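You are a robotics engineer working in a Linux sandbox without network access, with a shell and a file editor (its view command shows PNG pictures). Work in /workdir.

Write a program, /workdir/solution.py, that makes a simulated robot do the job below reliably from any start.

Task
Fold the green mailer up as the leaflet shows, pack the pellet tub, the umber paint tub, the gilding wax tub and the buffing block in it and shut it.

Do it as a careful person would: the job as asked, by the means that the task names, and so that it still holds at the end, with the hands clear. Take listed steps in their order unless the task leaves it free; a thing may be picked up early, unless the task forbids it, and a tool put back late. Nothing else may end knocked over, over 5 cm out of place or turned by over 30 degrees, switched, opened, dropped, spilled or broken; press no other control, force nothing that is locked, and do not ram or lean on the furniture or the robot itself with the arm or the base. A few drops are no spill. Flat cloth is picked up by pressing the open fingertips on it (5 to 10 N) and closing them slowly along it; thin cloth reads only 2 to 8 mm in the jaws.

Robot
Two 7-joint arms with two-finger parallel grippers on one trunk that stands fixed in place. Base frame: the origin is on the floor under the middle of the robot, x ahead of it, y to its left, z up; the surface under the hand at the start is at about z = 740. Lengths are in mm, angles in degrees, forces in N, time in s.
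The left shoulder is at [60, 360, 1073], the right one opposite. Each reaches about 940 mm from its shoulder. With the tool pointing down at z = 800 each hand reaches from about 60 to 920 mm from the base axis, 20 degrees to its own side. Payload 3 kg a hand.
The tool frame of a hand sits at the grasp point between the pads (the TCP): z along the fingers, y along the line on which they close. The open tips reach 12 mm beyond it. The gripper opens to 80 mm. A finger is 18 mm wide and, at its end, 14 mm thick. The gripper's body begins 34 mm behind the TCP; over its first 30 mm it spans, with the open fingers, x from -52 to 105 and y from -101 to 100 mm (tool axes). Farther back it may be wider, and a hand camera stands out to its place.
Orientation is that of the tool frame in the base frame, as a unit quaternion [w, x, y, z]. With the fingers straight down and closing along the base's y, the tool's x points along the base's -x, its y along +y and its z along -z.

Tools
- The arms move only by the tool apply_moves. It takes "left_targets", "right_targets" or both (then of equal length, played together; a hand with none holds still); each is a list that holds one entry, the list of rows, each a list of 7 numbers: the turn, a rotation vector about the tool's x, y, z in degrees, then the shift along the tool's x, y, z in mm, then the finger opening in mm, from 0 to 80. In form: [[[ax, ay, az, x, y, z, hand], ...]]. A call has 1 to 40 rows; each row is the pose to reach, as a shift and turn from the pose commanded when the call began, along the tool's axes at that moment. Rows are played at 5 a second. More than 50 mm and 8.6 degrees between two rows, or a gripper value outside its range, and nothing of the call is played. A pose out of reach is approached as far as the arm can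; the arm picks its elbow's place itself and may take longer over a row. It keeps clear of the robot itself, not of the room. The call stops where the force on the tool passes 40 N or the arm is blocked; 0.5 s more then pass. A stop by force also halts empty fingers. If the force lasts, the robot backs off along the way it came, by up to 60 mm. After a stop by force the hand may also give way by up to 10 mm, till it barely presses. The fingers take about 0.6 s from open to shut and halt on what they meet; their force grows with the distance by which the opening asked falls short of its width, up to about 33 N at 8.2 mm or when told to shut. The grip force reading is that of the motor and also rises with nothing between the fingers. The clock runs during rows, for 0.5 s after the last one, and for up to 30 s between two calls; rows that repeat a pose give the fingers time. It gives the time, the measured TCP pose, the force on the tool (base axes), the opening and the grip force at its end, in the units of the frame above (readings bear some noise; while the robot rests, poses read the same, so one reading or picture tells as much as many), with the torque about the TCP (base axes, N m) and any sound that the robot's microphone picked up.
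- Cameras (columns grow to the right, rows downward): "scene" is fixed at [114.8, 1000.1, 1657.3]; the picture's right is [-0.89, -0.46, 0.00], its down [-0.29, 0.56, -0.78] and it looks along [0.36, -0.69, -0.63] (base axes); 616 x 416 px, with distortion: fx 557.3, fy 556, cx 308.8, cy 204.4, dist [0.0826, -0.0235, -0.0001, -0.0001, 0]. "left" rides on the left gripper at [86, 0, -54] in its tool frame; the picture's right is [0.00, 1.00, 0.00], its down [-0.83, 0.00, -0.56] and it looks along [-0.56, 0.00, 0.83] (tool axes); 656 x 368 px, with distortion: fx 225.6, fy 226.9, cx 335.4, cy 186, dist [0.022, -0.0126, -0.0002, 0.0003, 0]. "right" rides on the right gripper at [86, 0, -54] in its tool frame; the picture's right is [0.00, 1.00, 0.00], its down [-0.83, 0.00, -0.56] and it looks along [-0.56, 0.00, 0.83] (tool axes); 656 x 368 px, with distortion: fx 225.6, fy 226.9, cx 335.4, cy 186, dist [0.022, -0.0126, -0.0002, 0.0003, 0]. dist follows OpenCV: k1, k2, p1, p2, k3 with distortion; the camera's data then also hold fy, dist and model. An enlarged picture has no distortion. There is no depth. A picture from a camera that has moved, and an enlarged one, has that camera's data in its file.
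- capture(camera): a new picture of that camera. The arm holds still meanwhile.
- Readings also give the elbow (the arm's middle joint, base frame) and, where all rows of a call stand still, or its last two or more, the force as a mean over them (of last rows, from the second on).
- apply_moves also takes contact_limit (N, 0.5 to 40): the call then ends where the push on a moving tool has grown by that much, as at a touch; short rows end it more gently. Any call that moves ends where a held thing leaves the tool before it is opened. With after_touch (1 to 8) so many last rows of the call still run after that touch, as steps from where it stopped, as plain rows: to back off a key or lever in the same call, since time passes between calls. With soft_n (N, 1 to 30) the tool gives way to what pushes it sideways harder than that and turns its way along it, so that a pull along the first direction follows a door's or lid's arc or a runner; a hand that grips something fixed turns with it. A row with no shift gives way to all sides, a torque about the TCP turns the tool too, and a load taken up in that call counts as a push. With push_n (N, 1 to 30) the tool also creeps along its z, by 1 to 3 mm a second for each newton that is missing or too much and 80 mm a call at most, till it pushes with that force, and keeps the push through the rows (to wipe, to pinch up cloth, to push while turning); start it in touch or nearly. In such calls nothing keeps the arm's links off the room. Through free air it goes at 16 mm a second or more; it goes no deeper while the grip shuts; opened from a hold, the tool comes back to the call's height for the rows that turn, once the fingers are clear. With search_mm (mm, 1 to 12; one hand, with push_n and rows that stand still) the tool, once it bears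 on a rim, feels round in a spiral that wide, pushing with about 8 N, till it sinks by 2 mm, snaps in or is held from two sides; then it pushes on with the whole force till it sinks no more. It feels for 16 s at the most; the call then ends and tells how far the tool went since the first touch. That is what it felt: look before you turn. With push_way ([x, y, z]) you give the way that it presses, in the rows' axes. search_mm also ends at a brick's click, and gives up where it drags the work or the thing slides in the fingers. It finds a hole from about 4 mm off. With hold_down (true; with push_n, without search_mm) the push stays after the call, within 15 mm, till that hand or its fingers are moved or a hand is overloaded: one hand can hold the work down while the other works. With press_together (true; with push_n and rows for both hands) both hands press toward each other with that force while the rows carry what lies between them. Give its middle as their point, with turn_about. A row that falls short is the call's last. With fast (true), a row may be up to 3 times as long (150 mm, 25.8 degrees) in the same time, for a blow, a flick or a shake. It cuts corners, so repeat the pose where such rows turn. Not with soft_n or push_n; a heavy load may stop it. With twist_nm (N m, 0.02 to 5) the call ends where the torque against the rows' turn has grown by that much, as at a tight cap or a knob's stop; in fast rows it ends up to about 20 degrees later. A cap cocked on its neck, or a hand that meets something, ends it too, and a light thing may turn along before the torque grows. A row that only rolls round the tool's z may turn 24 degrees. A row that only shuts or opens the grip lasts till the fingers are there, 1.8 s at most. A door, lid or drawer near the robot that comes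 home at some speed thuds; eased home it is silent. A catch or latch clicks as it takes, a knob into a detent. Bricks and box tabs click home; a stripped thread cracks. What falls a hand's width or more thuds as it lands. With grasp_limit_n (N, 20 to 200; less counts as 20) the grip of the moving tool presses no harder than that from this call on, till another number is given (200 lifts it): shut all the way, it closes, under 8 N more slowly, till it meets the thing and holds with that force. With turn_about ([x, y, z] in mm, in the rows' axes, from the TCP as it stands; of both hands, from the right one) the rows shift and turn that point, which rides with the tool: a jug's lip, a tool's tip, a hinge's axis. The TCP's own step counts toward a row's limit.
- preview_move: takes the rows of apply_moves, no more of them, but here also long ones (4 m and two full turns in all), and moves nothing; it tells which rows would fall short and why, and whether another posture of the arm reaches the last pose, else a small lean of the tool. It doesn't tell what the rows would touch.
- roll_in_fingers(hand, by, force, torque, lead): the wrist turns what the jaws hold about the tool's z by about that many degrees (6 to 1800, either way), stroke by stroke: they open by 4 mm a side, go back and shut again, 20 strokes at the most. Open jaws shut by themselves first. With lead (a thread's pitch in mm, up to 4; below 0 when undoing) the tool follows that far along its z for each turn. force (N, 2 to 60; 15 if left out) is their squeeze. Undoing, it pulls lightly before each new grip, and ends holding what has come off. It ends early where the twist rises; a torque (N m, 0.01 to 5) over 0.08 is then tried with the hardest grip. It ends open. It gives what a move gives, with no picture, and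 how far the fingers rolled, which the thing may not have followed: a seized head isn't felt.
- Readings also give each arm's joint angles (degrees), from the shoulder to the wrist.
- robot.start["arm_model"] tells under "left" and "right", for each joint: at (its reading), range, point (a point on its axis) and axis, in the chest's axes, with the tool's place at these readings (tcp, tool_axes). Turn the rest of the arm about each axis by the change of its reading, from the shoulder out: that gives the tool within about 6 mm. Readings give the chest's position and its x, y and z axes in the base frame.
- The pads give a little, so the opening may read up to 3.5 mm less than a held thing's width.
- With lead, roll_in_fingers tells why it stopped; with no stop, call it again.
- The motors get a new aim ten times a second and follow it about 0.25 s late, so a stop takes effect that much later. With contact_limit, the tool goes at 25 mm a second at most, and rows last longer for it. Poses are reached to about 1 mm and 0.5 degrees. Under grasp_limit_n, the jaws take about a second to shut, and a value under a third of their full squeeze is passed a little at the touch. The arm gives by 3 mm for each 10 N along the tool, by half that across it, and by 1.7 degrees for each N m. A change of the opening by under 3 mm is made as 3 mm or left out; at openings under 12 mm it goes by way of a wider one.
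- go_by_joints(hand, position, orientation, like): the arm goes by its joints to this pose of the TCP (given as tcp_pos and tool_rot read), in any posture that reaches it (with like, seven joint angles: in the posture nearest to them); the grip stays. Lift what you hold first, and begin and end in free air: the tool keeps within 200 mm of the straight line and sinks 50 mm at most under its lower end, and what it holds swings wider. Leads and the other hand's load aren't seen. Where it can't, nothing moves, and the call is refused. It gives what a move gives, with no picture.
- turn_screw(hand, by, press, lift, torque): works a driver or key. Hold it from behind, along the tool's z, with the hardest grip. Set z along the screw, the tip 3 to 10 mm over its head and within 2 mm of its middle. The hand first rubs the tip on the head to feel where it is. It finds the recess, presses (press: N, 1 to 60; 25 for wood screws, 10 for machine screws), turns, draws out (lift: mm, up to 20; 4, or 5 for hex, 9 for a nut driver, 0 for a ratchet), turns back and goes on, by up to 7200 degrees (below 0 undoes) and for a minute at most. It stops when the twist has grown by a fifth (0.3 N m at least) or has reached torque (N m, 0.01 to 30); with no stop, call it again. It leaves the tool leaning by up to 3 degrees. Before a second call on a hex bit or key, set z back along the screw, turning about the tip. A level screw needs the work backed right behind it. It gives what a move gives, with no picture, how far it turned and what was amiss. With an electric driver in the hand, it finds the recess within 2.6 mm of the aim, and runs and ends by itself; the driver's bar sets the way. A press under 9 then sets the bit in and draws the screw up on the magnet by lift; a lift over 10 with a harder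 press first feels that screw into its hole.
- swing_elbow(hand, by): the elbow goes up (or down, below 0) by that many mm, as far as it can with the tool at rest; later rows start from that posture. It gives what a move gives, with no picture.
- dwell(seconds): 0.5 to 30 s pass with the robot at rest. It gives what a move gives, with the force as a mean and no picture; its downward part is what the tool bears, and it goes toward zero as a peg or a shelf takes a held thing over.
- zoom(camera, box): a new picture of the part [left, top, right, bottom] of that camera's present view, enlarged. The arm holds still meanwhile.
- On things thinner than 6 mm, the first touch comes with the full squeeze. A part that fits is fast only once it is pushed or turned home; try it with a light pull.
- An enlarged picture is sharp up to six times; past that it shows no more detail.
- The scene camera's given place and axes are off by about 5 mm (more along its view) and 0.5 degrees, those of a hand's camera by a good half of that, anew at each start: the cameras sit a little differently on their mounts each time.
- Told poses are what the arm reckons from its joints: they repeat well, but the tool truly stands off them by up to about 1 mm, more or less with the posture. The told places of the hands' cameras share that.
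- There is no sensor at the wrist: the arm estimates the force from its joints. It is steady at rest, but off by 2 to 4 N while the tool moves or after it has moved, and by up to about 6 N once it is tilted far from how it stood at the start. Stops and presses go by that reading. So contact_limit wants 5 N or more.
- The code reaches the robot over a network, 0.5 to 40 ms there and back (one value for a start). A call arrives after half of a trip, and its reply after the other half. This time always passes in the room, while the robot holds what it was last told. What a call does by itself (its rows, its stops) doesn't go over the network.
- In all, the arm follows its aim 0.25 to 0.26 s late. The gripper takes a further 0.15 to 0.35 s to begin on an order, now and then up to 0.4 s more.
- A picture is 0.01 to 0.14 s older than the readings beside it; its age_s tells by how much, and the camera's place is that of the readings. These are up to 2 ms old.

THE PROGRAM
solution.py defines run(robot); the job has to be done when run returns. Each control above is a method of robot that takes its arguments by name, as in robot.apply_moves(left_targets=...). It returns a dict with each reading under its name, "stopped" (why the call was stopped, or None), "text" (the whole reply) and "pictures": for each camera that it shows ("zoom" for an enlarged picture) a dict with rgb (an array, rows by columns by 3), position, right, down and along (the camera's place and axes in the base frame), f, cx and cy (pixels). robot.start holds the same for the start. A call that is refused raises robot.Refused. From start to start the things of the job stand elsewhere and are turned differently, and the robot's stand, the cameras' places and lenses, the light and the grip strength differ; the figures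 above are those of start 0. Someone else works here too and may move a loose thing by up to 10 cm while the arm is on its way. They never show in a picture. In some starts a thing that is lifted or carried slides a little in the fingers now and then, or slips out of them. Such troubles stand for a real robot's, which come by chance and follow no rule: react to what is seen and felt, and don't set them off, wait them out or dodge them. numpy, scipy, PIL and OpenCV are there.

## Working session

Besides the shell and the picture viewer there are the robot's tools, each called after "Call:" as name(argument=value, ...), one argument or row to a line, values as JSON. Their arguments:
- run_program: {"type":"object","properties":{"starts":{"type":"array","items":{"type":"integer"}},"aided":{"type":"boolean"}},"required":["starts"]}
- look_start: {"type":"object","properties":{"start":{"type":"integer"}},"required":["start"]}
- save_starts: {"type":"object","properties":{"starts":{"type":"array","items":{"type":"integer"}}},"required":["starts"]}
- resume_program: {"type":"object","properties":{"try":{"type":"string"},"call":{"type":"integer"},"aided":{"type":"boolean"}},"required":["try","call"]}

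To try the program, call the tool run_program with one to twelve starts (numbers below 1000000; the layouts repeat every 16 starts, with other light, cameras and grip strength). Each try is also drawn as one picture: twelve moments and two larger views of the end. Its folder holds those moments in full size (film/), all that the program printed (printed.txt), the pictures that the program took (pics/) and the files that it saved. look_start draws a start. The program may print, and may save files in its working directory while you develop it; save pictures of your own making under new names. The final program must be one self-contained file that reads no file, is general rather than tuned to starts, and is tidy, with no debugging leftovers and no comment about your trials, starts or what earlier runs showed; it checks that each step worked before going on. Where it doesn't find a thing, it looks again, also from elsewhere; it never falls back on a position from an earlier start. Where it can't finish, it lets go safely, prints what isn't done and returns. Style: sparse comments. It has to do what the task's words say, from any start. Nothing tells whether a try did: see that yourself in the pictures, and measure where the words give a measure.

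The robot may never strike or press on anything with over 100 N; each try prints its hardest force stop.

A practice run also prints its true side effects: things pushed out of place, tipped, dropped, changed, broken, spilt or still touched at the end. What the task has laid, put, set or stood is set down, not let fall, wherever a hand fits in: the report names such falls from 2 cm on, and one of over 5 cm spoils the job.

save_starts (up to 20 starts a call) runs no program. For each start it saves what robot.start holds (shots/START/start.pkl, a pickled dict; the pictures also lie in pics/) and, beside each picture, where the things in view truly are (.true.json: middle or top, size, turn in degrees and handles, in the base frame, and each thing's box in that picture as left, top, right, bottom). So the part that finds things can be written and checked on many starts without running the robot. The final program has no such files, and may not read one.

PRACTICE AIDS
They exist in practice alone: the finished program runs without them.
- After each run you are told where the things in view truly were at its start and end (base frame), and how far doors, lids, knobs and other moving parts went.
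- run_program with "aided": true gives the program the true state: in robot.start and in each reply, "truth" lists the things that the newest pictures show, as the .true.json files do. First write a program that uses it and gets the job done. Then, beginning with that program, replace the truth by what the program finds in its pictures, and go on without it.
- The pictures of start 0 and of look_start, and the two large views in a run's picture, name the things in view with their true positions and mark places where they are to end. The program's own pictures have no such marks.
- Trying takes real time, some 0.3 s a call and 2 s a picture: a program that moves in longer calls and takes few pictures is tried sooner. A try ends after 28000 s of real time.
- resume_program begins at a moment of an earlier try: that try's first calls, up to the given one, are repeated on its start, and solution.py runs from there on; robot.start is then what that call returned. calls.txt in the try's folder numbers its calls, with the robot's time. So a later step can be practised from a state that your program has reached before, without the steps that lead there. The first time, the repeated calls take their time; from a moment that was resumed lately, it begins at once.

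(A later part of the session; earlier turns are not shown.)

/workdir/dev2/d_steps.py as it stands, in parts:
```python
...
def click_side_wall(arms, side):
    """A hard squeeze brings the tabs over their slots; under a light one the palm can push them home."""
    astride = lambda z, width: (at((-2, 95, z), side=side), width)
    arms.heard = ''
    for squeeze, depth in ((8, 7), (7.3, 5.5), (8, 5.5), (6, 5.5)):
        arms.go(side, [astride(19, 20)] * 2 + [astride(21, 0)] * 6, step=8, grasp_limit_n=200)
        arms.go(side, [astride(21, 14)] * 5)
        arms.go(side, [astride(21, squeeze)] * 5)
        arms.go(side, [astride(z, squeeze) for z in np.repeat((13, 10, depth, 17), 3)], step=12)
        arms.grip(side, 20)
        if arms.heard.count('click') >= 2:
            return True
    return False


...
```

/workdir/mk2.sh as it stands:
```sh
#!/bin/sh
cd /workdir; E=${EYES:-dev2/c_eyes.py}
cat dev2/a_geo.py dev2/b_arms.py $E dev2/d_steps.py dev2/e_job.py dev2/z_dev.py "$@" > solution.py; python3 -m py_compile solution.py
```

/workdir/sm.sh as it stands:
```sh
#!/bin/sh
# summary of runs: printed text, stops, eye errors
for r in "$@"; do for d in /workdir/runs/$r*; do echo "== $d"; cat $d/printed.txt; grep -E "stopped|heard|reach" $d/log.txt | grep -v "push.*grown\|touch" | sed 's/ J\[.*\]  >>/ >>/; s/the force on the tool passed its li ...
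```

Call:
run_program(
  starts=[12,0,1,2],
  aided=true,
)

```text
start 12: the program ran to its end; ended at 654 s after 306 calls; force stops 0; side effects: none; picture: runs/079_start12/film.png
truly, at the start (base frame, mm): green mailer middle [618.0, 157.0, 750.0], turned -70.0 degrees; pellet tub middle [680.0, 459.0, 764.0], turned -163.0 degrees; green mailer inside top [622.0, 159.0, 752.0], turned -70.0 degrees; umber paint tub middle [536.0, -227.0, 753.0], turned -175.0 degrees; gilding wax tub middle [739.0, -98.0, 760.0], turned -108.0 degrees; buffing block middle [718.0, -163.0, 760.0], turned -170.0 degrees; dial thermometer middle [738.0, -355.0, 801.0], turned -90.0 degrees; filling funnel middle [738.0, -450.0, 808.0], turned -90.0 degrees; green mailer left front ear middle [495.0, 242.0, 750.0], turned to -0.0 degrees (shut 90.0, open 0.0); green mailer left wall top middle [564.0, 308.0, 750.0], turned to -0.0 degrees (shut 90.0, open 0.0); green mailer left inner wall middle [553.0, 338.0, 750.0], turned to -0.0 degrees (shut 90.0, open 0.0); green mailer left outer wall middle [575.0, 277.0, 750.0], turned to 0.0 degrees (shut 90.0, open 0.0); green mailer right inner wall middle [683.0, -23.0, 750.0], turned to -0.0 degrees (shut 90.0, open 0.0); green mailer front wall middle [535.0, 127.0, 750.0], turned to 0.0 degrees (shut 90.0, open 0.0); green mailer right wall top middle [672.0, 7.0, 750.0], turned to -0.0 degrees (shut 90.0, open 0.0); green mailer right front ear middle [577.0, 14.0, 750.0], turned to -0.0 degrees (shut 90.0, open 0.0)
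truly, at the end (base frame, mm): green mailer right wall top middle [544.0, 2.0, 809.0], turned to 80.1 degrees (shut 90.0, open 0.0); green mailer left wall top middle [545.0, 193.0, 809.0], turned to 82.0 degrees (shut 90.0, open 0.0); green mailer right lid wing middle [544.0, 12.0, 785.0], turned to 94.3 degrees (shut 90.0, open 0.0); green mailer left lid wing middle [544.0, 183.0, 786.0], turned to 94.1 degrees (shut 90.0, open 0.0); green mailer right outer wall middle [544.0, -1.0, 780.0], turned to 89.6 degrees (shut 90.0, open 0.0); green mailer left outer wall middle [545.0, 196.0, 780.0], turned to 89.6 degrees (shut 90.0, open 0.0); green mailer right inner wall middle [544.0, 6.0, 781.0], turned to 99.1 degrees (shut 90.0, open 0.0); green mailer left inner wall middle [545.0, 189.0, 781.0], turned to 97.2 degrees (shut 90.0, open 0.0); green mailer lid middle [545.0, 98.0, 807.0], turned to 90.6 degrees (shut 90.0, open 0.0); green mailer front wall middle [485.0, 98.0, 779.0], turned to 89.3 degrees (shut 90.0, open 0.0); green mailer tuck flap middle [488.0, 98.0, 780.0], turned to 89.0 degrees (shut 90.0, open 0.0); green mailer back wall middle [603.0, 97.0, 780.0], turned to 91.1 degrees (shut 90.0, open 0.0); packing board middle [680.0, 175.0, 744.0], turned -90.0 degrees
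truly, parts that move: green mailer left front ear turns from 90 (shut) to 0 (open) degrees: -0 at the start, -0 to 136 on the way, 89.5 at the end; green mailer left wall top turns from 90 (shut) to 0 (open) degrees: -0 at the start, -0 to 99.3 on the way, 82 at the end; green mailer left inner wall turns from 90 (shut) to 0 (open) degrees: -0 at the start, -0 to 107.2 on the way, 97.2 at the end; green mailer left outer wall turns from 90 (shut) to 0 (open) degrees: 0 at the start, -0.3 to 90.4 on the way, 89.6 at the end; green mailer right inner wall turns from 90 (shut) to 0 (open) degrees: -0 at the start, -0.1 to 109.8 on the way, 99.1 at the end; green mailer front wall turns from 90 (shut) to 0 (open) degrees: 0 at the start, 0 to 128.3 on the way, 89.3 at the end; green mailer right wall top turns from 90 (shut) to 0 (open) degrees: -0 at the start, -0.1 to 98.8 on the way, 80.1 at the end; green mailer right front ear turns from 90 (shut) to 0 (open) degrees: -0 at the start, -0 to 139.7 on the way, 89.5 at the end
DONE

start 0: the program ran to its end; ended at 665 s after 323 calls; force stops 0; side effects: none; picture: runs/079_start0/film.png
truly, at the start (base frame, mm): green mailer middle [536.0, 149.0, 750.0], turned -90.0 degrees; pellet tub middle [684.0, 474.0, 764.0], turned 68.0 degrees; green mailer inside top [540.0, 149.0, 752.0], turned -90.0 degrees; umber paint tub middle [603.0, -212.0, 759.0], turned -1.0 degrees; gilding wax tub middle [470.0, -182.0, 760.0], turned -73.0 degrees; buffing block middle [701.0, -74.0, 760.0], turned -158.0 degrees; green mailer right inner wall middle [537.0, -43.0, 750.0], turned to -0.0 degrees (shut 90.0, open 0.0); green mailer right wall top middle [537.0, -11.0, 750.0], turned to -0.0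 degrees (shut 90.0, open 0.0); green mailer left front ear middle [449.0, 270.0, 750.0], turned to -0.0 degrees (shut 90.0, open 0.0); green mailer right outer wall middle [536.0, 21.0, 750.0], turned to 0.0 degrees (shut 90.0, open 0.0); green mailer left outer wall middle [535.0, 276.0, 750.0], turned to 0.0 degrees (shut 90.0, open 0.0); green mailer left wall top middle [535.0, 309.0, 750.0], turned to -0.0 degrees (shut 90.0, open 0.0); green mailer front wall middle [448.0, 148.0, 750.0], turned to 0.0 degrees (shut 90.0, open 0.0); green mailer left inner wall middle [535.0, 341.0, 750.0], turned to -0.0 degrees (shut 90.0, open 0.0); green mailer right back ear middle [623.0, 28.0, 750.0], turned to 0.0 degrees (shut 90.0, open 0.0); green mailer right front ear middle [450.0, 27.0, 750.0], turned to -0.0 degrees (shut 90.0, open 0.0)
truly, at the end (base frame, mm): green mailer right wall top middle [526.0, 4.0, 809.0], turned to 80.6 degrees (shut 90.0, open 0.0); green mailer left wall top middle [519.0, 194.0, 809.0], turned to 86.2 degrees (shut 90.0, open 0.0); green mailer right lid wing middle [526.0, 14.0, 785.0], turned to 95.4 degrees (shut 90.0, open 0.0); green mailer left lid wing middle [519.0, 184.0, 785.0], turned to 95.4 degrees (shut 90.0, open 0.0); green mailer right outer wall middle [527.0, 0.0, 780.0], turned to 89.6 degrees (shut 90.0, open 0.0); green mailer right inner wall middle [526.0, 8.0, 781.0], turned to 98.6 degrees (shut 90.0, open 0.0); green mailer left outer wall middle [519.0, 197.0, 780.0], turned to 89.5 degrees (shut 90.0, open 0.0); green mailer left inner wall middle [519.0, 190.0, 780.0], turned to 93.1 degrees (shut 90.0, open 0.0); green mailer lid middle [523.0, 99.0, 807.0], turned to 90.8 degrees (shut 90.0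, open 0.0); green mailer front wall middle [463.0, 97.0, 779.0], turned to 89.3 degrees (shut 90.0, open 0.0); green mailer tuck flap middle [466.0, 97.0, 779.0], turned to 88.8 degrees (shut 90.0, open 0.0); green mailer back wall middle [581.0, 101.0, 780.0], turned to 91.1 degrees (shut 90.0, open 0.0); packing board middle [628.0, 149.0, 744.0], turned -90.0 degrees
truly, parts that move: green mailer right inner wall turns from 90 (shut) to 0 (open) degrees: -0 at the start, -0 to 104.4 on the way, 98.6 at the end; green mailer right wall top turns from 90 (shut) to 0 (open) degrees: -0 at the start, -0.1 to 99.5 on the way, 80.6 at the end; green mailer left front ear turns from 90 (shut) to 0 (open) degrees: -0 at the start, -0 to 137.8 on the way, 89.5 at the end; green mailer right outer wall turns from 90 (shut) to 0 (open) degrees: 0 at the start, -0.2 to 90.4 on the way, 89.6 at the end; green mailer left outer wall turns from 90 (shut) to 0 (open) degrees: 0 at the start, -0.1 to 90.4 on the way, 89.5 at the end; green mailer left wall top turns from 90 (shut) to 0 (open) degrees: -0 at the start, -0 to 99.1 on the way, 86.2 at the end; green mailer front wall turns from 90 (shut) to 0 (open) degrees: 0 at the start, 0 to 127.3 on the way, 89.3 at the end; green mailer left inner wall turns from 90 (shut) to 0 (open) degrees: -0 at the start, -0 to 107.5 on the way, 93.1 at the end
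DONE

start 1: the program ran to its end; ended at 747 s after 374 calls; force stops 2, the hardest at 40 N; side effects: none; picture: runs/079_start1/film.png
truly, at the start (base frame, mm): green mailer middle [489.0, 192.0, 750.0], turned -91.0 degrees; pellet tub middle [633.0, 459.0, 764.0], turned -80.0 degrees; green mailer inside top [493.0, 192.0, 752.0], turned -91.0 degrees; umber paint tub middle [396.0, -13.0, 762.0], turned -24.0 degrees; gilding wax tub middle [609.0, -58.0, 760.0], turned 69.0 degrees; buffing block middle [613.0, -133.0, 760.0], turned -61.0 degrees; green mailer left outer wall middle [490.0, 320.0, 750.0], turned to 0.0 degrees (shut 90.0, open 0.0); green mailer left wall top middle [491.0, 352.0, 750.0], turned to -0.0 degrees (shut 90.0, open 0.0); green mailer left back ear middle [577.0, 312.0, 750.0], turned to 0.0 degrees (shut 90.0, open 0.0); green mailer left inner wall middle [491.0, 384.0, 750.0], turned to -0.0 degrees (shut 90.0, open 0.0); dial thermometer middle [638.0, -355.0, 801.0], turned -90.0 degrees; green mailer left front ear middle [404.0, 315.0, 750.0], turned to -0.0 degrees (shut 90.0, open 0.0); green mailer back wall middle [577.0, 191.0, 750.0], turned to -0.0 degrees (shut 90.0, open 0.0); green mailer left lid wing middle [666.0, 298.0, 750.0], turned to 0.0 degrees (shut 90.0, open 0.0); packing board middle [580.0, 191.0, 744.0], turned -91.0 degrees; green mailer front wall middle [401.0, 194.0, 750.0], turned to 0.0 degrees (shut 90.0, open 0.0)
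truly, at the end (base frame, mm): green mailer right wall top middle [532.0, 4.0, 809.0], turned to 81.5 degrees (shut 90.0, open 0.0); green mailer left wall top middle [548.0, 194.0, 809.0], turned to 87.1 degrees (shut 90.0, open 0.0); green mailer right lid wing middle [532.0, 14.0, 786.0], turned to 93.8 degrees (shut 90.0, open 0.0); green mailer left lid wing middle [547.0, 184.0, 786.0], turned to 95.7 degrees (shut 90.0, open 0.0); green mailer right outer wall middle [532.0, 1.0, 780.0], turned to 89.6 degrees (shut 90.0, open 0.0); green mailer left outer wall middle [549.0, 197.0, 780.0], turned to 89.5 degrees (shut 90.0, open 0.0); green mailer right inner wall middle [533.0, 8.0, 781.0], turned to 97.7 degrees (shut 90.0, open 0.0); green mailer left inner wall middle [548.0, 190.0, 780.0], turned to 92.2 degrees (shut 90.0, open 0.0); green mailer lid middle [541.0, 99.0, 808.0], turned to 89.5 degrees (shut 90.0, open 0.0); green mailer tuck flap middle [484.0, 104.0, 781.0], turned to 90.1 degrees (shut 90.0, open 0.0); green mailer front wall middle [481.0, 104.0, 779.0], turned to 89.1 degrees (shut 90.0, open 0.0); packing board middle [580.0, 191.0, 744.0], turned -91.0 degrees; green mailer back wall middle [598.0, 94.0, 780.0], turned to 91.3 degrees (shut 90.0, open 0.0)
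truly, parts that move: green mailer left outer wall turns from 90 (shut) to 0 (open) degrees: 0 at the start, -0.1 to 90.4 on the way, 89.5 at the end; green mailer left wall top turns from 90 (shut) to 0 (open) degrees: -0 at the start, -0 to 99.3 on the way, 87.1 at the end; green mailer left back ear turns from 90 (shut) to 0 (open) degrees: 0 at the start, -1.3 to 138.5 on the way, 89.5 at the end; green mailer left inner wall turns from 90 (shut) to 0 (open) degrees: -0 at the start, -0 to 107.3 on the way, 92.2 at the end; green mailer left front ear turns from 90 (shut) to 0 (open) degrees: -0 at the start, -0 to 136.7 on the way, 89.5 at the end; green mailer back wall turns from 90 (shut) to 0 (open) degrees: -0 at the start, -0.3 to 91.3 on the way, 91.3 at the end; green mailer left lid wing turns from 90 (shut) to 0 (open) degrees: 0 at the start, 0 to 163.6 on the way, 95.7 at the end; green mailer front wall turns from 90 (shut) to 0 (open) degrees: 0 at the start, 0 to 129.3 on the way, 89.1 at the end
packing the buffing block: the buffing block slipped out
DONE

start 2: the program ran to its end; ended at 692 s after 336 calls; force stops 0; side effects: none; picture: runs/079_start2/film.png
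truly, at the start (base frame, mm): green mailer middle [488.0, 25.0, 750.0], turned -90.0 degrees; pellet tub middle [606.0, 318.0, 764.0], turned 142.0 degrees; green mailer inside top [492.0, 25.0, 752.0], turned -90.0 degrees; umber paint tub middle [612.0, -305.0, 762.0], turned 128.0 degrees; gilding wax tub middle [678.0, -233.0, 760.0], turned -76.0 degrees; buffing block middle [590.0, -212.0, 760.0], turned 51.0 degrees; green mailer left lid wing middle [664.0, 134.0, 750.0], turned to 0.0 degrees (shut 90.0, open 0.0); green mailer right inner wall middle [489.0, -166.0, 750.0], turned to -0.0 degrees (shut 90.0, open 0.0); green mailer left back ear middle [575.0, 146.0, 750.0], turned to 0.0 degrees (shut 90.0, open 0.0); green mailer right wall top middle [489.0, -135.0, 750.0], turned to -0.0 degrees (shut 90.0, open 0.0); green mailer right outer wall middle [489.0, -102.0, 750.0], turned to 0.0 degrees (shut 90.0, open 0.0); green mailer left inner wall middle [488.0, 217.0, 750.0], turned to -0.0 degrees (shut 90.0, open 0.0); green mailer left wall top middle [488.0, 185.0, 750.0], turned to -0.0 degrees (shut 90.0, open 0.0); green mailer right front ear middle [402.0, -96.0, 750.0], turned to -0.0 degrees (shut 90.0, open 0.0); green mailer right back ear middle [575.0, -96.0, 750.0], turned to 0.0 degrees (shut 90.0, open 0.0); green mailer left outer wall middle [488.0, 153.0, 750.0], turned to 0.0 degrees (shut 90.0, open 0.0)
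truly, at the end (base frame, mm): green mailer right wall top middle [540.0, -66.0, 809.0], turned to 82.0 degrees (shut 90.0, open 0.0); green mailer left wall top middle [525.0, 123.0, 809.0], turned to 89.6 degrees (shut 90.0, open 0.0); green mailer right lid wing middle [540.0, -57.0, 785.0], turned to 94.9 degrees (shut 90.0, open 0.0); green mailer left lid wing middle [526.0, 113.0, 785.0], turned to 95.2 degrees (shut 90.0, open 0.0); green mailer right outer wall middle [541.0, -70.0, 780.0], turned to 89.6 degrees (shut 90.0, open 0.0); green mailer right inner wall middle [540.0, -63.0, 781.0], turned to 97.2 degrees (shut 90.0, open 0.0); green mailer left outer wall middle [525.0, 127.0, 780.0], turned to 89.5 degrees (shut 90.0, open 0.0); green mailer left inner wall middle [526.0, 120.0, 780.0], turned to 89.7 degrees (shut 90.0, open 0.0); green mailer lid middle [533.0, 28.0, 806.0], turned to 90.9 degrees (shut 90.0, open 0.0); green mailer front wall middle [474.0, 24.0, 779.0], turned to 89.3 degrees (shut 90.0, open 0.0); green mailer tuck flap middle [477.0, 24.0, 779.0], turned to 88.6 degrees (shut 90.0, open 0.0); green mailer back wall middle [591.0, 33.0, 780.0], turned to 91.1 degrees (shut 90.0, open 0.0); packing board middle [580.0, 25.0, 744.0], turned -90.0 degrees
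truly, parts that move: green mailer left lid wing turns from 90 (shut) to 0 (open) degrees: 0 at the start, 0 to 162.1 on the way, 95.2 at the end; green mailer right inner wall turns from 90 (shut) to 0 (open) degrees: -0 at the start, -0.1 to 109.6 on the way, 97.2 at the end; green mailer left back ear turns from 90 (shut) to 0 (open) degrees: 0 at the start, -1.3 to 139.3 on the way, 89.5 at the end; green mailer right wall top turns from 90 (shut) to 0 (open) degrees: -0 at the start, -0.2 to 99.4 on the way, 82 at the end; green mailer right outer wall turns from 90 (shut) to 0 (open) degrees: 0 at the start, 0 to 90.4 on the way, 89.6 at the end; green mailer left inner wall turns from 90 (shut) to 0 (open) degrees: -0 at the start, -0 to 108.8 on the way, 89.7 at the end; green mailer left wall top turns from 90 (shut) to 0 (open) degrees: -0 at the start, -0 to 99.3 on the way, 89.6 at the end; green mailer right front ear turns from 90 (shut) to 0 (open) degrees: -0 at the start, -0 to 140.9 on the way, 89.5 at the end
packing the pellet tub: the pellet tub is not between the fingers
DONE
```

```bash
cd /workdir; ./sm.sh 079
```

```text
== /workdir/runs/079_start0
DONE
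36 drag_blank:696  stopped in row 10 (left hand): the force on the tool changed by as much as was asked; the commanded pose now li
38 drag_blank:696  stopped in row 9 (right hand): the force on the tool changed by as much as was asked; the commanded pose now li
133 reach_over_ears:841 133 reach_over_ears:841 M[-1,-1,1] y-1 l[1,90,76]F[0,-1,0]w80
148 click_side_wall:891  heard: click,click
182 click_side_wall:891  heard: click,click
== /workdir/runs/079_start1
packing the buffing block: the buffing block slipped out
DONE
43 drag_blank:696  stopped in row 10 (left hand): the force on the tool changed by as much as was asked; the commanded pose now li
45 drag_blank:696  stopped in row 10 (right hand): the force on the tool changed by as much as was asked; the commanded pose now l
74 raise_back_wall:767  stopped in row 6 (right hand): F at 40 N
160 reach_over_ears:841 160 reach_over_ears:841 M[0,-1,1] y-1 l[4,90,78]F[-2,0,-1]w80
175 click_side_wall:891  heard: click,click
186 raise_side_wall:814  right hand out of reach: row 9 (row 9: the arm would meet the other arm; short by 7.0 mm and 2.0 degrees)
209 click_side_wall:891  heard: click,click | stopped in row 8 (left hand): F at 40 N
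280 pack:1305  stopped in row 8 (right hand): the held thing left the tool
== /workdir/runs/079_start12
DONE
17 drag_blank:696  stopped in row 11 (left hand): the force on the tool changed by as much as was asked; the commanded pose now li
19 drag_blank:696  stopped in row 10 (right hand): the force on the tool changed by as much as was asked; the commanded pose now l
27 drag_blank:696  stopped in row 11 (left hand): the force on the tool changed by as much as was asked; the commanded pose now li
29 drag_blank:696  stopped in row 10 (right hand): the force on the tool changed by as much as was asked; the commanded pose now l
116 reach_over_ears:841 116 reach_over_ears:841 M[-1,-1,1] y-0 l[3,90,76]F[-1,-3,-1]w80
131 click_side_wall:891  heard: click,click
165 click_side_wall:891  heard: click,click
== /workdir/runs/079_start2
packing the pellet tub: the pellet tub is not between the fingers
DONE
30 drag_blank:696  stopped in row 10 (left hand): the force on the tool changed by as much as was asked; the commanded pose now li
32 drag_blank:696  stopped in row 9 (right hand): the force on the tool changed by as much as was asked; the commanded pose now li
127 reach_over_ears:841 127 reach_over_ears:841 M[-2,0,1] y-1 l[1,90,76]F[-2,-2,-2]w80
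147 click_side_wall:891  heard: click,click
181 click_side_wall:891  heard: click,click
```

```bash
cd /workdir; cp -r dev2 dev2_run079; sed -i 's/grep -E "stopped|heard|reach"/grep -E "stopped|heard|of reach"/; s/grep -v "push.\*grown\\|touch"/grep -v "as much as was asked"/' sm.sh; awk '$1>=262 && $1<=330' runs/079_start1/log.txt | sed 's/ J\[.*//' | cut -c1-200
```

```text
262 pick:1144 M[0,0,1] y-0 r[92,-254,12]F[-1,-1,1]w57
263 pick:1146 M[0,0,1] y-0 r[92,-255,11]F[0,-2,0]w36
264 pick:1150 M[0,0,1] y-0 wax[91,-255,25] r[92,-255,26]F[1,0,-1]w36
265 pack:1305 M[0,0,1] y-0 wax[-27,39,34] r[-26,38,34]F[-2,-1,-1]w36
266 pack:1306 M[0,0,1] y-0 wax[-26,38,16] r[-26,38,16]F[0,0,0]w36
267 pack:1307 M[0,0,1] y-0 r[-26,38,17]F[0,0,0]w45
268 pack:1314 M[0,0,1] y-0 r[-29,38,74]F[0,0,-2]w45
269 look_into_box:1292 M[0,0,1] y-0 r[-16,0,114]F[1,0,0]w80
270 THINGS pel 0.90 [2.8,0.9,0.1] pai 0.95 [-2.8,1.9,0.1] wax 0.89 [-0.9,0.6,0.1]
271 look:1107 M[0,0,1] y-0 l[-130,180,330]F[1,2,-2]w80 r[-130,-180,329]F[0,1,-1]w80
273 EYE True 0.89 at[538.4,203.5,-4.7] err[-0.6,0.5,0.3] BW=89/89
274 pick:1135 M[1,0,1] y-0 r[102,-330,110]F[0,0,1]w56
275 THINGS buf 0.93 [-2.2,3.9,0.1]
276 pick:1143 M[1,0,1] y-0 r[100,-325,47]F[0,-1,1]w56
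277 pick:1144 M[1,0,1] y-0 r[100,-325,12]F[0,1,1]w56
278 pick:1146 M[1,0,1] y-0 r[100,-325,12]F[0,1,1]w35
279 pick:1150 M[1,0,1] y-0 buf[102,-329,25] r[100,-325,26]F[0,-1,-1]w35
280 pack:1305 M[1,0,1] y-0 buf[42,-327,11] r[1,-325,59]F[1,-1,0]w18  >> stopped in row 8 (right hand): the held thing left the tool
281 back_out:264 M[1,0,1] y-0 l[-130,180,330]F[1,2,-1]w80 r[1,-325,59]F[0,0,1]w40
282 back_out:265 M[1,0,1] y-0 l[-129,180,330]F[2,1,-1]w80 r[1,-325,179]F[0,0,-2]w40
283 look:1107 M[1,0,1] y-0 l[-130,180,330]F[1,2,0]w80 r[-130,-180,330]F[0,-2,0]w80
285 EYE True 0.89 at[538.4,203.7,-4.7] err[-0.6,0.7,0.3] BW=89/89
286 look_into_box:1292 M[1,-1,1] y-0 l[-15,0,116]F[1,0,-2]w80
287 THINGS pel 0.91 [3.2,0.6,0.1] pai 0.94 [-2.3,1.4,0.1] wax 0.88 [-1.0,0.2,0.1]
288 look:1107 M[1,-1,1] y-0 l[-130,179,330]F[1,0,0]w80 r[-130,-180,330]F[0,-1,1]w80
290 EYE True 0.89 at[538.6,203.7,-4.8] err[-0.4,0.7,0.2] BW=89/89
291 look_for_things:1117 M[0,-1,1] y-0 l[-119,271,290]F[0,0,0]w80 r[-81,-307,290]F[-2,0,1]w80
293 THINGS buf 0.93 [-4.8,0.9,0.1]
294 look:1107 M[0,-1,1] y-0 l[-130,179,330]F[2,1,-1]w80 r[-130,-180,330]F[-1,-1,-1]w80
296 EYE True 0.87 at[538.5,203.3,-4.7] err[-0.5,0.3,0.3] BW=89/89
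297 pick:1135 M[0,0,1] y-0 r[37,-326,110]F[0,0,2]w56
298 THINGS buf 0.93 [0.1,0.2,0.1]
299 pick:1143 M[0,0,1] y-0 r[41,-326,47]F[0,-1,-1]w56
300 pick:1144 M[0,0,1] y-0 r[42,-326,12]F[-2,1,-2]w56
301 pick:1146 M[0,0,1] y-0 r[42,-326,12]F[-2,1,-2]w35
302 pick:1150 M[0,0,1] y-0 buf[42,-327,25] r[42,-326,26]F[1,1,0]w35
303 pack:1305 M[0,0,1] y-0 buf[-11,-40,33] r[-11,-40,34]F[1,0,0]w35
304 pack:1306 M[0,0,1] y-0 buf[-12,-40,16] r[-13,-41,17]F[2,-1,2]w35
305 pack:1307 M[0,0,1] y-0 r[-12,-41,17]F[2,-1,2]w44
306 pack:1314 M[0,0,1] y-0 r[-14,-40,75]F[0,0,0]w44
307 look_into_box:1292 M[0,0,1] y-0 r[-15,0,115]F[1,0,-2]w80
308 THINGS pel 0.91 [2.6,0.8,0.1] pai 0.85 [-5.1,0.6,0.1] wax 0.89 [-1.0,0.6,0.1] buf 0.91 [2.2,1.8,0.1]
309 look:1107 M[0,0,1] y-0 l[-129,180,330]F[1,1,1]w80 r[-131,-180,331]F[1,0,0]w80
310 settle:156 M[0,0,1] y-0
312 EYE True 0.87 at[538.7,203.5,-4.6] err[-0.3,0.5,0.4] BW=89/89
313 pinch_front_wall:726 M[-1,-1,2] y-0 r[-59,-30,35]F[0,1,0]w3
314 slide_box:741 M[9,-103,2] y-0 buf[-4,-144,14] wax[-18,-65,14] pel[40,-63,18] pai[40,-108,16] r[-51,-133,36]F[1,1,0]w3
315 slide_box:742 M[9,-103,1] y-0 r[-50,-133,36]F[1,0,-1]w44
316 slide_box:743 M[9,-103,1] y-0 r[-58,-134,106]F[2,-1,-2]w44
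317 look:1107 M[0,0,1] y-0 l[-129,180,330]F[0,2,0]w80 r[-130,-180,330]F[2,0,-1]w80
319 EYE True 0.85 at[538.4,99.9,-4.8] err[-0.6,-0.1,0.2] BW=89/90
320 fold_wing:906 M[1,0,1] y-0 l[61,51,202]F[0,1,1]w3
321 fold_wing:911 M[1,0,2] y-0 RLW=4 r[114,-156,131]F[2,-2,3]w80
322 fold_wing:912 M[2,0,2] y-0 RLW=160 r[37,-102,130]F[-1,-3,-1]w80
323 fold_wing:913 M[2,-1,2] y1
324 fold_wing:914 M[3,-1,2] y1 RLW=94 r[13,-204,150]F[0,1,0]w80
325 fold_wing:916 M[3,-1,1] y1 l[61,51,202]F[2,0,-1]w50
326 fold_wing:917 M[3,-1,1] y1 l[61,50,266]F[0,0,-1]w50
327 look:1107 M[3,-1,1] y1 l[-130,180,329]F[1,2,0]w80 r[-130,-180,330]F[1,0,-2]w80
329 EYE True 0.85 at[539.6,99.8,-4.6] err[-1.4,0.8,-0.6] BW=90/90 RLW=99/94
330 fold_wing:906 M[0,-1,2] y-0 r[60,-50,201]F[0,-1,1]w3
```

View /workdir/runs/079_start1/film.png

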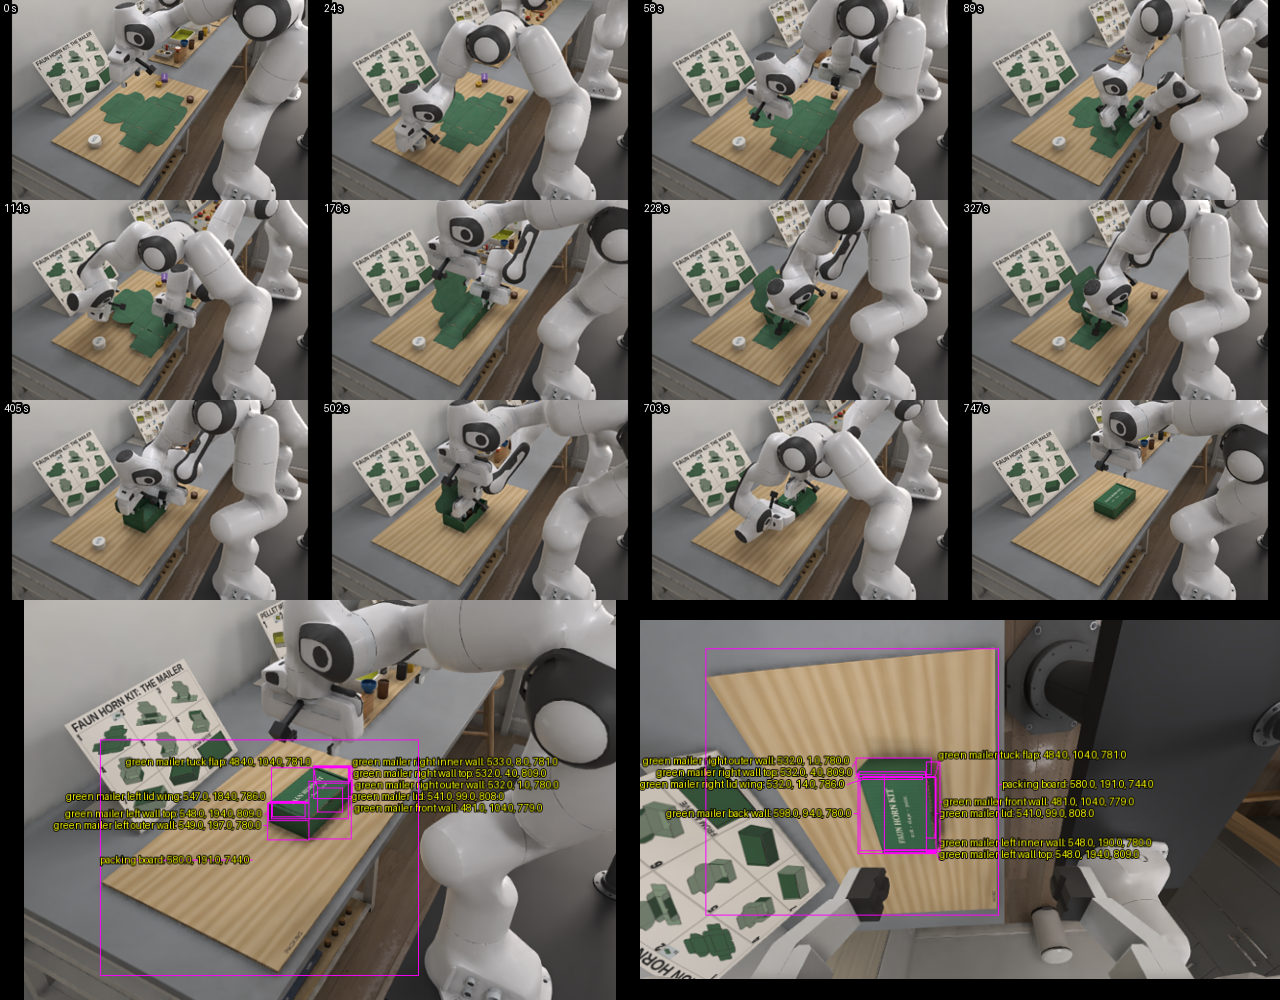

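```bash
cd /workdir && awk '$1>=186 && $1<=232' runs/079_start2/log.txt | sed 's/ J\[.*//' | cut -c1-200; grep -h "EYE" runs/079_*/log.txt | awk '$1>180' | cut -c1-170 | awk 'NR%2==0'
```

```text
186 look:1107 M[-1,1,1] y0 l[-131,179,329]F[0,0,0]w80 r[-130,-180,329]F[2,0,0]w80
188 EYE True 0.87 at[525.6,29.9,3.3] err[-0.4,0.9,0.3] BW=89/88
189 look_for_things:1117 M[0,-1,1] y-0 l[-76,290,289]F[0,-1,0]w80 r[-104,-289,290]F[1,3,0]w80
191 THINGS pel 0.96 [0.1,0.8,0.2] pai 0.88 [3.3,-0.9,0.2] wax 0.85 [5.0,1.2,0.2] buf 0.84 [-6.4,-2.3,0.2]
192 look:1107 M[0,-1,1] y-0 l[-131,180,331]F[0,0,1]w80 r[-130,-180,329]F[2,0,0]w80
194 EYE True 0.87 at[526.0,29.4,3.3] err[0.0,0.4,0.3] BW=89/88
195 pick:1135 M[0,0,1] y-0 BW=89 l[98,283,110]F[0,1,1]w72
196 THINGS pel 0.95 [0.1,0.6,0.2]
197 pick:1143 M[0,0,1] y-0 pel[52,240,15] l[98,283,48]F[0,1,1]w72
198 pick:1144 M[0,0,1] y-0 l[97,283,13]F[0,-1,2]w72
199 pick:1146 M[0,0,1] y-0 l[97,283,12]F[0,-1,1]w0
200 back_out:260 M[0,0,1] y-0 l[97,283,111]F[-1,-1,0]w73 r[-130,-179,330]F[2,0,-1]w80
201 back_out:264 M[0,0,1] y-0 l[97,283,111]F[-1,-1,2]w73 r[-130,-179,330]F[2,0,0]w80
202 back_out:265 M[0,0,1] y-0 l[97,282,232]F[-2,1,1]w73 r[-130,-179,330]F[1,0,0]w80
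203 look:1107 M[0,0,1] y-0 l[-131,180,331]F[0,-1,1]w80 r[-130,-181,330]F[2,0,1]w80
205 EYE True 0.88 at[525.6,29.5,3.5] err[-0.4,0.5,0.5] BW=89/89
206 look_into_box:1292 M[0,-1,1] y-1 l[-17,-1,115]F[-2,0,0]w80
207 THINGS 
208 look:1107 M[0,-1,1] y-1 l[-131,180,330]F[0,-1,1]w80 r[-130,-180,329]F[1,-1,0]w80
210 EYE True 0.89 at[526.0,29.5,3.0] err[-0.0,0.5,0.0] BW=89/89
211 look_for_things:1117 M[0,0,1] y-0 l[-76,290,291]F[0,0,0]w80 r[-103,-289,290]F[2,1,0]w80
213 THINGS pel 0.96 [-0.2,0.3,0.2] pai 0.87 [4.0,-0.7,0.2] wax 0.86 [4.8,1.0,0.2] buf 0.84 [-6.4,-2.3,0.2]
214 look:1107 M[0,0,1] y-0 l[-131,180,331]F[0,-1,0]w80 r[-130,-179,330]F[1,-1,-2]w80
216 EYE True 0.88 at[525.9,29.3,3.2] err[-0.1,0.3,0.2] BW=89/89
217 pick:1135 M[0,0,1] y-0 l[50,237,111]F[-1,0,0]w73
218 THINGS pel 0.96 [-0.5,-0.1,0.2]
219 pick:1143 M[0,0,1] y-0 l[49,237,48]F[-2,1,1]w73
220 pick:1144 M[0,0,1] y-0 l[49,236,13]F[-1,2,1]w73
221 pick:1146 M[0,0,1] y-0 pel[48,236,15] l[49,236,13]F[-1,2,1]w53
222 pick:1150 M[0,0,1] y-0 pel[48,236,28] l[49,237,26]F[-1,-1,-1]w53
223 pack:1305 M[0,0,1] y-0 pel[-1,27,36] l[-1,27,34]F[0,0,1]w53
224 pack:1306 M[0,0,1] y-0 pel[-1,27,19] l[-1,27,17]F[0,0,-1]w53
225 pack:1307 M[0,0,1] y-0 l[-1,28,18]F[-1,0,0]w61
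226 pack:1311 M[2,1,1] y-1 pel[30,39,18] l[-6,48,18]F[-1,0,1]w24
227 pack:1313 M[2,1,1] y-1 l[-11,48,19]F[1,0,1]w24
228 pack:1314 M[2,1,1] y-1 l[-13,48,75]F[1,-1,0]w24
229 look_into_box:1292 M[2,1,1] y-1 l[-16,0,116]F[1,1,0]w80
230 THINGS pel 0.95 [2.6,1.4,0.2]
231 look:1107 M[2,1,1] y-1 l[-131,181,331]F[-1,-2,0]w80 r[-130,-180,330]F[2,-1,0]w80
197 EYE True 0.89 at[520.2,151.2,1.9] err[-0.8,0.2,-0.1] BW=88/88
231 EYE True 0.89 at[524.6,151.9,1.7] err[-0.4,-0.1,-0.3] BW=89/89
261 EYE True 0.87 at[524.8,151.7,1.9] err[-0.2,-0.3,-0.1] BW=89/89
278 EYE True 0.86 at[523.8,100.9,1.9] err[-1.2,-0.1,-0.1] BW=90/90 RLW=99/96
308 EYE True 0.95 at[522.5,100.7,2.2] err[-2.5,0.7,0.2] BW=90/91 LLW=100/95 L=52/50 RLW=104/95 TF=63/61
182 EYE True 0.89 at[532.4,200.5,-2.3] err[-0.6,-0.5,-0.3] BW=87/87 LBE=78/76 LFE=83/80
218 EYE True 0.90 at[532.2,201.5,-3.2] err[-0.8,0.5,-0.2] BW=88/88
241 EYE True 0.89 at[534.3,202.3,-3.6] err[-0.7,0.3,-0.6] BW=89/89
273 EYE True 0.89 at[538.4,203.5,-4.7] err[-0.6,0.5,0.3] BW=89/89
290 EYE True 0.89 at[538.6,203.7,-4.8] err[-0.4,0.7,0.2] BW=89/89
312 EYE True 0.87 at[538.7,203.5,-4.6] err[-0.3,0.5,0.4] BW=89/89
329 EYE True 0.85 at[539.6,99.8,-4.6] err[-1.4,0.8,-0.6] BW=90/90 RLW=99/94
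359 EYE True 0.94 at[539.5,99.8,-4.8] err[-0.5,-0.2,0.2] BW=89/91 LLW=103/96 L=54/50 RLW=104/94 TF=59/61
195 EYE True 0.92 at[538.9,178.6,1.2] err[-0.1,0.6,0.2] BW=89/89
227 EYE True 0.90 at[543.2,180.4,-0.0] err[-0.8,0.4,-0.0] BW=89/89
250 EYE True 0.87 at[542.7,98.5,0.0] err[-0.3,-0.5,0.0] BW=89/89
271 EYE True 0.88 at[544.5,99.6,-0.1] err[-0.5,0.6,-0.1] BW=90/90 LLW=98/94 RLW=102/94
306 EYE True 0.92 at[544.2,97.7,0.0] err[0.2,-0.3,0.0] BW=89/91 LLW=99/94 L=98/91 RLW=102/94 TF=80/89
194 EYE True 0.87 at[526.0,29.4,3.3] err[0.0,0.4,0.3] BW=89/88
210 EYE True 0.89 at[526.0,29.5,3.0] err[-0.0,0.5,0.0] BW=89/89
233 EYE True 0.86 at[527.9,30.5,3.0] err[-0.1,0.5,1.0] BW=89/89
266 EYE True 0.87 at[530.0,30.0,3.3] err[0.0,-0.0,0.3] BW=89/89
292 EYE True 0.83 at[532.1,29.5,3.9] err[0.1,0.5,-0.1] BW=90/90 RLW=99/95
322 EYE True 0.93 at[532.8,28.9,4.7] err[-0.2,-0.1,0.7] BW=90/91 LLW=99/95 L=52/50 RLW=104/95 TF=63/62
```

```bash
cd /workdir && sed -i "s/for squeeze, depth in ((8, 7), (7.3, 5.5), (8, 5.5), (6, 5.5)):/for squeeze, depth in ((8, 8.5), (7.3, 7), (8, 5.5), (6, 5.5)):/" dev2/d_steps.py && ./mk2.sh
```

```text
(no output)
```

Call:
run_program(
  starts=[3,7,8,10,11,14,20,21,22,25,29,31],
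  aided=true,
)

```text
start 3: the program ran to its end; ended at 661 s after 318 calls; force stops 2, the hardest at 40 N; side effects: none; picture: runs/080_start3/film.png
truly, at the start (base frame, mm): green mailer middle [491.0, 137.0, 750.0], turned -89.0 degrees; pellet tub middle [607.0, 459.0, 764.0], turned -111.0 degrees; green mailer inside top [495.0, 137.0, 752.0], turned -89.0 degrees; umber paint tub middle [540.0, -255.0, 753.0], turned -24.0 degrees; gilding wax tub middle [592.0, -193.0, 760.0], turned -87.0 degrees; buffing block middle [513.0, -152.0, 760.0], turned 80.0 degrees; green mailer left back ear middle [575.0, 260.0, 750.0], turned to 0.0 degrees (shut 90.0, open 0.0); green mailer left outer wall middle [489.0, 265.0, 750.0], turned to 0.0 degrees (shut 90.0, open 0.0); green mailer back wall middle [579.0, 139.0, 750.0], turned to -0.0 degrees (shut 90.0, open 0.0); green mailer left wall top middle [488.0, 297.0, 750.0], turned to -0.0 degrees (shut 90.0, open 0.0); packing board middle [583.0, 139.0, 744.0], turned -89.0 degrees; dial thermometer middle [638.0, -405.0, 801.0], turned -90.0 degrees; green mailer left inner wall middle [487.0, 329.0, 750.0], turned to -0.0 degrees (shut 90.0, open 0.0); green mailer left front ear middle [402.0, 256.0, 750.0], turned to -0.0 degrees (shut 90.0, open 0.0); green mailer left lid wing middle [665.0, 249.0, 750.0], turned to 0.0 degrees (shut 90.0, open 0.0); green mailer front wall middle [403.0, 135.0, 750.0], turned to 0.0 degrees (shut 90.0, open 0.0)
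truly, at the end (base frame, mm): green mailer left wall top middle [532.0, 195.0, 809.0], turned to 87.1 degrees (shut 90.0, open 0.0); green mailer right wall top middle [524.0, 5.0, 809.0], turned to 79.9 degrees (shut 90.0, open 0.0); green mailer left lid wing middle [532.0, 185.0, 785.0], turned to 95.5 degrees (shut 90.0, open 0.0); green mailer right lid wing middle [524.0, 15.0, 785.0], turned to 94.3 degrees (shut 90.0, open 0.0); green mailer left outer wall middle [532.0, 199.0, 780.0], turned to 89.5 degrees (shut 90.0, open 0.0); green mailer right outer wall middle [524.0, 2.0, 780.0], turned to 89.6 degrees (shut 90.0, open 0.0); green mailer right inner wall middle [524.0, 9.0, 781.0], turned to 99.3 degrees (shut 90.0, open 0.0); green mailer left inner wall middle [532.0, 192.0, 780.0], turned to 92.2 degrees (shut 90.0, open 0.0); green mailer lid middle [528.0, 100.0, 806.0], turned to 91.0 degrees (shut 90.0, open 0.0); green mailer front wall middle [469.0, 103.0, 779.0], turned to 89.3 degrees (shut 90.0, open 0.0); green mailer tuck flap middle [472.0, 103.0, 779.0], turned to 88.6 degrees (shut 90.0, open 0.0); green mailer back wall middle [586.0, 98.0, 780.0], turned to 91.1 degrees (shut 90.0, open 0.0); packing board middle [583.0, 139.0, 744.0], turned -89.0 degrees
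truly, parts that move: green mailer left back ear turns from 90 (shut) to 0 (open) degrees: 0 at the start, -1.2 to 138 on the way, 89.5 at the end; green mailer left outer wall turns from 90 (shut) to 0 (open) degrees: 0 at the start, -0.1 to 90.4 on the way, 89.5 at the end; green mailer back wall turns from 90 (shut) to 0 (open) degrees: -0 at the start, -0.4 to 91.3 on the way, 91.1 at the end; green mailer left wall top turns from 90 (shut) to 0 (open) degrees: -0 at the start, -0 to 99.2 on the way, 87.1 at the end; green mailer left inner wall turns from 90 (shut) to 0 (open) degrees: -0 at the start, -0 to 109.5 on the way, 92.2 at the end; green mailer left front ear turns from 90 (shut) to 0 (open) degrees: -0 at the start, -0 to 139.3 on the way, 89.5 at the end; green mailer left lid wing turns from 90 (shut) to 0 (open) degrees: 0 at the start, 0 to 162.7 on the way, 95.5 at the end; green mailer front wall turns from 90 (shut) to 0 (open) degrees: 0 at the start, 0 to 127.7 on the way, 89.3 at the end
DONE

start 7: the program ran to its end; ended at 677 s after 330 calls; force stops 4, the hardest at 53 N; side effects: none; picture: runs/080_start7/film.png
truly, at the start (base frame, mm): green mailer middle [513.0, 140.0, 750.0], turned -91.0 degrees; pellet tub middle [639.0, 423.0, 764.0], turned -138.0 degrees; green mailer inside top [517.0, 140.0, 752.0], turned -91.0 degrees; umber paint tub middle [620.0, -238.0, 758.0], turned -57.0 degrees; gilding wax tub middle [525.0, -160.0, 760.0], turned 175.0 degrees; buffing block middle [660.0, -86.0, 760.0], turned -131.0 degrees; dial thermometer middle [688.0, -405.0, 801.0], turned -90.0 degrees; green mailer left back ear middle [601.0, 260.0, 750.0], turned to 0.0 degrees (shut 90.0, open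 0.0); green mailer left wall top middle [515.0, 300.0, 750.0], turned to -0.0 degrees (shut 90.0, open 0.0); green mailer left outer wall middle [515.0, 268.0, 750.0], turned to 0.0 degrees (shut 90.0, open 0.0); green mailer left inner wall middle [515.0, 332.0, 750.0], turned to -0.0 degrees (shut 90.0, open 0.0); green mailer left lid wing middle [690.0, 246.0, 750.0], turned to 0.0 degrees (shut 90.0, open 0.0); green mailer left front ear middle [428.0, 263.0, 750.0], turned to -0.0 degrees (shut 90.0, open 0.0); green mailer back wall middle [601.0, 139.0, 750.0], turned to -0.0 degrees (shut 90.0, open 0.0); packing board middle [636.0, 123.0, 744.0], turned -91.0 degrees; green mailer lid middle [687.0, 138.0, 750.0], turned to 0.0 degrees (shut 90.0, open 0.0)
truly, at the end (base frame, mm): green mailer right wall top middle [524.0, 30.0, 809.0], turned to 80.7 degrees (shut 90.0, open 0.0); green mailer left wall top middle [529.0, 220.0, 809.0], turned to 83.2 degrees (shut 90.0, open 0.0); green mailer left lid wing middle [529.0, 211.0, 785.0], turned to 94.4 degrees (shut 90.0, open 0.0); green mailer right lid wing middle [524.0, 40.0, 785.0], turned to 95.5 degrees (shut 90.0, open 0.0); green mailer left outer wall middle [529.0, 224.0, 780.0], turned to 89.6 degrees (shut 90.0, open 0.0); green mailer right outer wall middle [524.0, 27.0, 780.0], turned to 89.6 degrees (shut 90.0, open 0.0); green mailer right inner wall middle [524.0, 34.0, 781.0], turned to 98.5 degrees (shut 90.0, open 0.0); green mailer left inner wall middle [529.0, 217.0, 781.0], turned to 96.0 degrees (shut 90.0, open 0.0); green mailer lid middle [527.0, 125.0, 806.0], turned to 90.9 degrees (shut 90.0, open 0.0); green mailer front wall middle [467.0, 127.0, 779.0], turned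 to 89.3 degrees (shut 90.0, open 0.0); green mailer back wall middle [585.0, 124.0, 780.0], turned to 91.1 degrees (shut 90.0, open 0.0)
truly, parts that move: green mailer left back ear turns from 90 (shut) to 0 (open) degrees: 0 at the start, -1.2 to 136.6 on the way, 89.5 at the end; green mailer left wall top turns from 90 (shut) to 0 (open) degrees: -0 at the start, -0.1 to 99.1 on the way, 83.2 at the end; green mailer left outer wall turns from 90 (shut) to 0 (open) degrees: 0 at the start, -0.1 to 90.4 on the way, 89.6 at the end; green mailer left inner wall turns from 90 (shut) to 0 (open) degrees: -0 at the start, -0 to 107.7 on the way, 96 at the end; green mailer left lid wing turns from 90 (shut) to 0 (open) degrees: 0 at the start, 0 to 161.2 on the way, 94.4 at the end; green mailer left front ear turns from 90 (shut) to 0 (open) degrees: -0 at the start, -0 to 139.7 on the way, 89.5 at the end; green mailer back wall turns from 90 (shut) to 0 (open) degrees: -0 at the start, -0.4 to 91.3 on the way, 91.1 at the end; green mailer lid turns from 90 (shut) to 0 (open) degrees: 0 at the start, -4.6 to 90.9 on the way, 90.9 at the end
raising the left wall: stopped in row 7 (right hand): the force on the tool passed its limit at 47 N (the readings are from after the stop); the commanded pose is now the measured one
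DONE

start 8: the program ran to its end; ended at 807 s after 493 calls; force stops 1, the hardest at 40 N; side effects: none; picture: runs/080_start8/film.png
truly, at the start (base frame, mm): green mailer middle [506.0, 107.0, 750.0], turned -101.0 degrees; pellet tub middle [674.0, 305.0, 764.0], turned 100.0 degrees; green mailer inside top [510.0, 106.0, 752.0], turned -101.0 degrees; umber paint tub middle [479.0, -182.0, 762.0], turned -18.0 degrees; gilding wax tub middle [552.0, -297.0, 751.0], turned 5.0 degrees; buffing block middle [594.0, -167.0, 760.0], turned -169.0 degrees; green mailer left outer wall middle [530.0, 232.0, 750.0], turned to 0.0 degrees (shut 90.0, open 0.0); green mailer left wall top middle [536.0, 264.0, 750.0], turned to -0.0 degrees (shut 90.0, open 0.0); green mailer left front ear middle [444.0, 243.0, 750.0], turned to -0.0 degrees (shut 90.0, open 0.0); green mailer left inner wall middle [542.0, 295.0, 750.0], turned to -0.0 degrees (shut 90.0, open 0.0); green mailer left back ear middle [614.0, 210.0, 750.0], turned to 0.0 degrees (shut 90.0, open 0.0); green mailer front wall middle [420.0, 124.0, 750.0], turned to 0.0 degrees (shut 90.0, open 0.0); green mailer back wall middle [593.0, 90.0, 750.0], turned to -0.0 degrees (shut 90.0, open 0.0); packing board middle [580.0, 75.0, 744.0], turned -90.0 degrees; dial thermometer middle [638.0, -455.0, 801.0], turned -90.0 degrees; green mailer left lid wing middle [699.0, 180.0, 750.0], turned to 0.0 degrees (shut 90.0, open 0.0)
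truly, at the end (base frame, mm): green mailer middle [519.0, 71.0, 750.0], turned -91.0 degrees; pellet tub middle [747.0, 301.0, 764.0], turned 100.0 degrees; green mailer inside top [523.0, 71.0, 752.0], turned -91.0 degrees; umber paint tub middle [443.0, -178.0, 762.0], turned -18.0 degrees; gilding wax tub middle [552.0, -297.0, 751.0], turned 5.0 degrees; buffing block middle [603.0, -194.0, 760.0], turned -169.0 degrees; green mailer tuck flap middle [581.0, 70.0, 949.0], turned to 0.0 degrees (shut 90.0, open 0.0); green mailer left lid wing middle [582.0, 179.0, 867.0], turned to 0.5 degrees (shut 90.0, open 0.0); green mailer right lid wing middle [578.0, -38.0, 867.0], turned to -0.2 degrees (shut 90.0, open 0.0); green mailer left wall top middle [521.0, 167.0, 809.0], turned to 84.8 degrees (shut 90.0, open 0.0); green mailer right wall top middle [518.0, -24.0, 809.0], turned to 80.2 degrees (shut 90.0, open 0.0); green mailer lid middle [580.0, 70.0, 866.0], turned to -0.2 degrees (shut 90.0, open 0.0); green mailer left outer wall middle [521.0, 170.0, 780.0], turned to 89.5 degrees (shut 90.0, open 0.0); green mailer right outer wall middle [517.0, -27.0, 780.0], turned to 89.6 degrees (shut 90.0, open 0.0); green mailer left inner wall middle [521.0, 163.0, 781.0], turned to 94.4 degrees (shut 90.0, open 0.0); green mailer right inner wall middle [518.0, -20.0, 781.0], turned to 99.0 degrees (shut 90.0, open 0.0)
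truly, parts that move: green mailer left outer wall turns from 90 (shut) to 0 (open) degrees: 0 at the start, -0.4 to 90.4 on the way, 89.5 at the end; green mailer left wall top turns from 90 (shut) to 0 (open) degrees: -0 at the start, -0 to 99.3 on the way, 84.8 at the end; green mailer left front ear turns from 90 (shut) to 0 (open) degrees: -0 at the start, -0 to 138.4 on the way, 89.5 at the end; green mailer left inner wall turns from 90 (shut) to 0 (open) degrees: -0 at the start, -0 to 107.5 on the way, 94.4 at the end; green mailer left back ear turns from 90 (shut) to 0 (open) degrees: 0 at the start, -1.2 to 139.8 on the way, 89.5 at the end; green mailer front wall turns from 90 (shut) to 0 (open) degrees: 0 at the start, 0 to 127.2 on the way, 89.9 at the end; green mailer back wall turns from 90 (shut) to 0 (open) degrees: -0 at the start, -0.4 to 89.4 on the way, 89.2 at the end; green mailer left lid wing turns from 90 (shut) to 0 (open) degrees: 0 at the start, 0 to 0.5 on the way, 0.5 at the end
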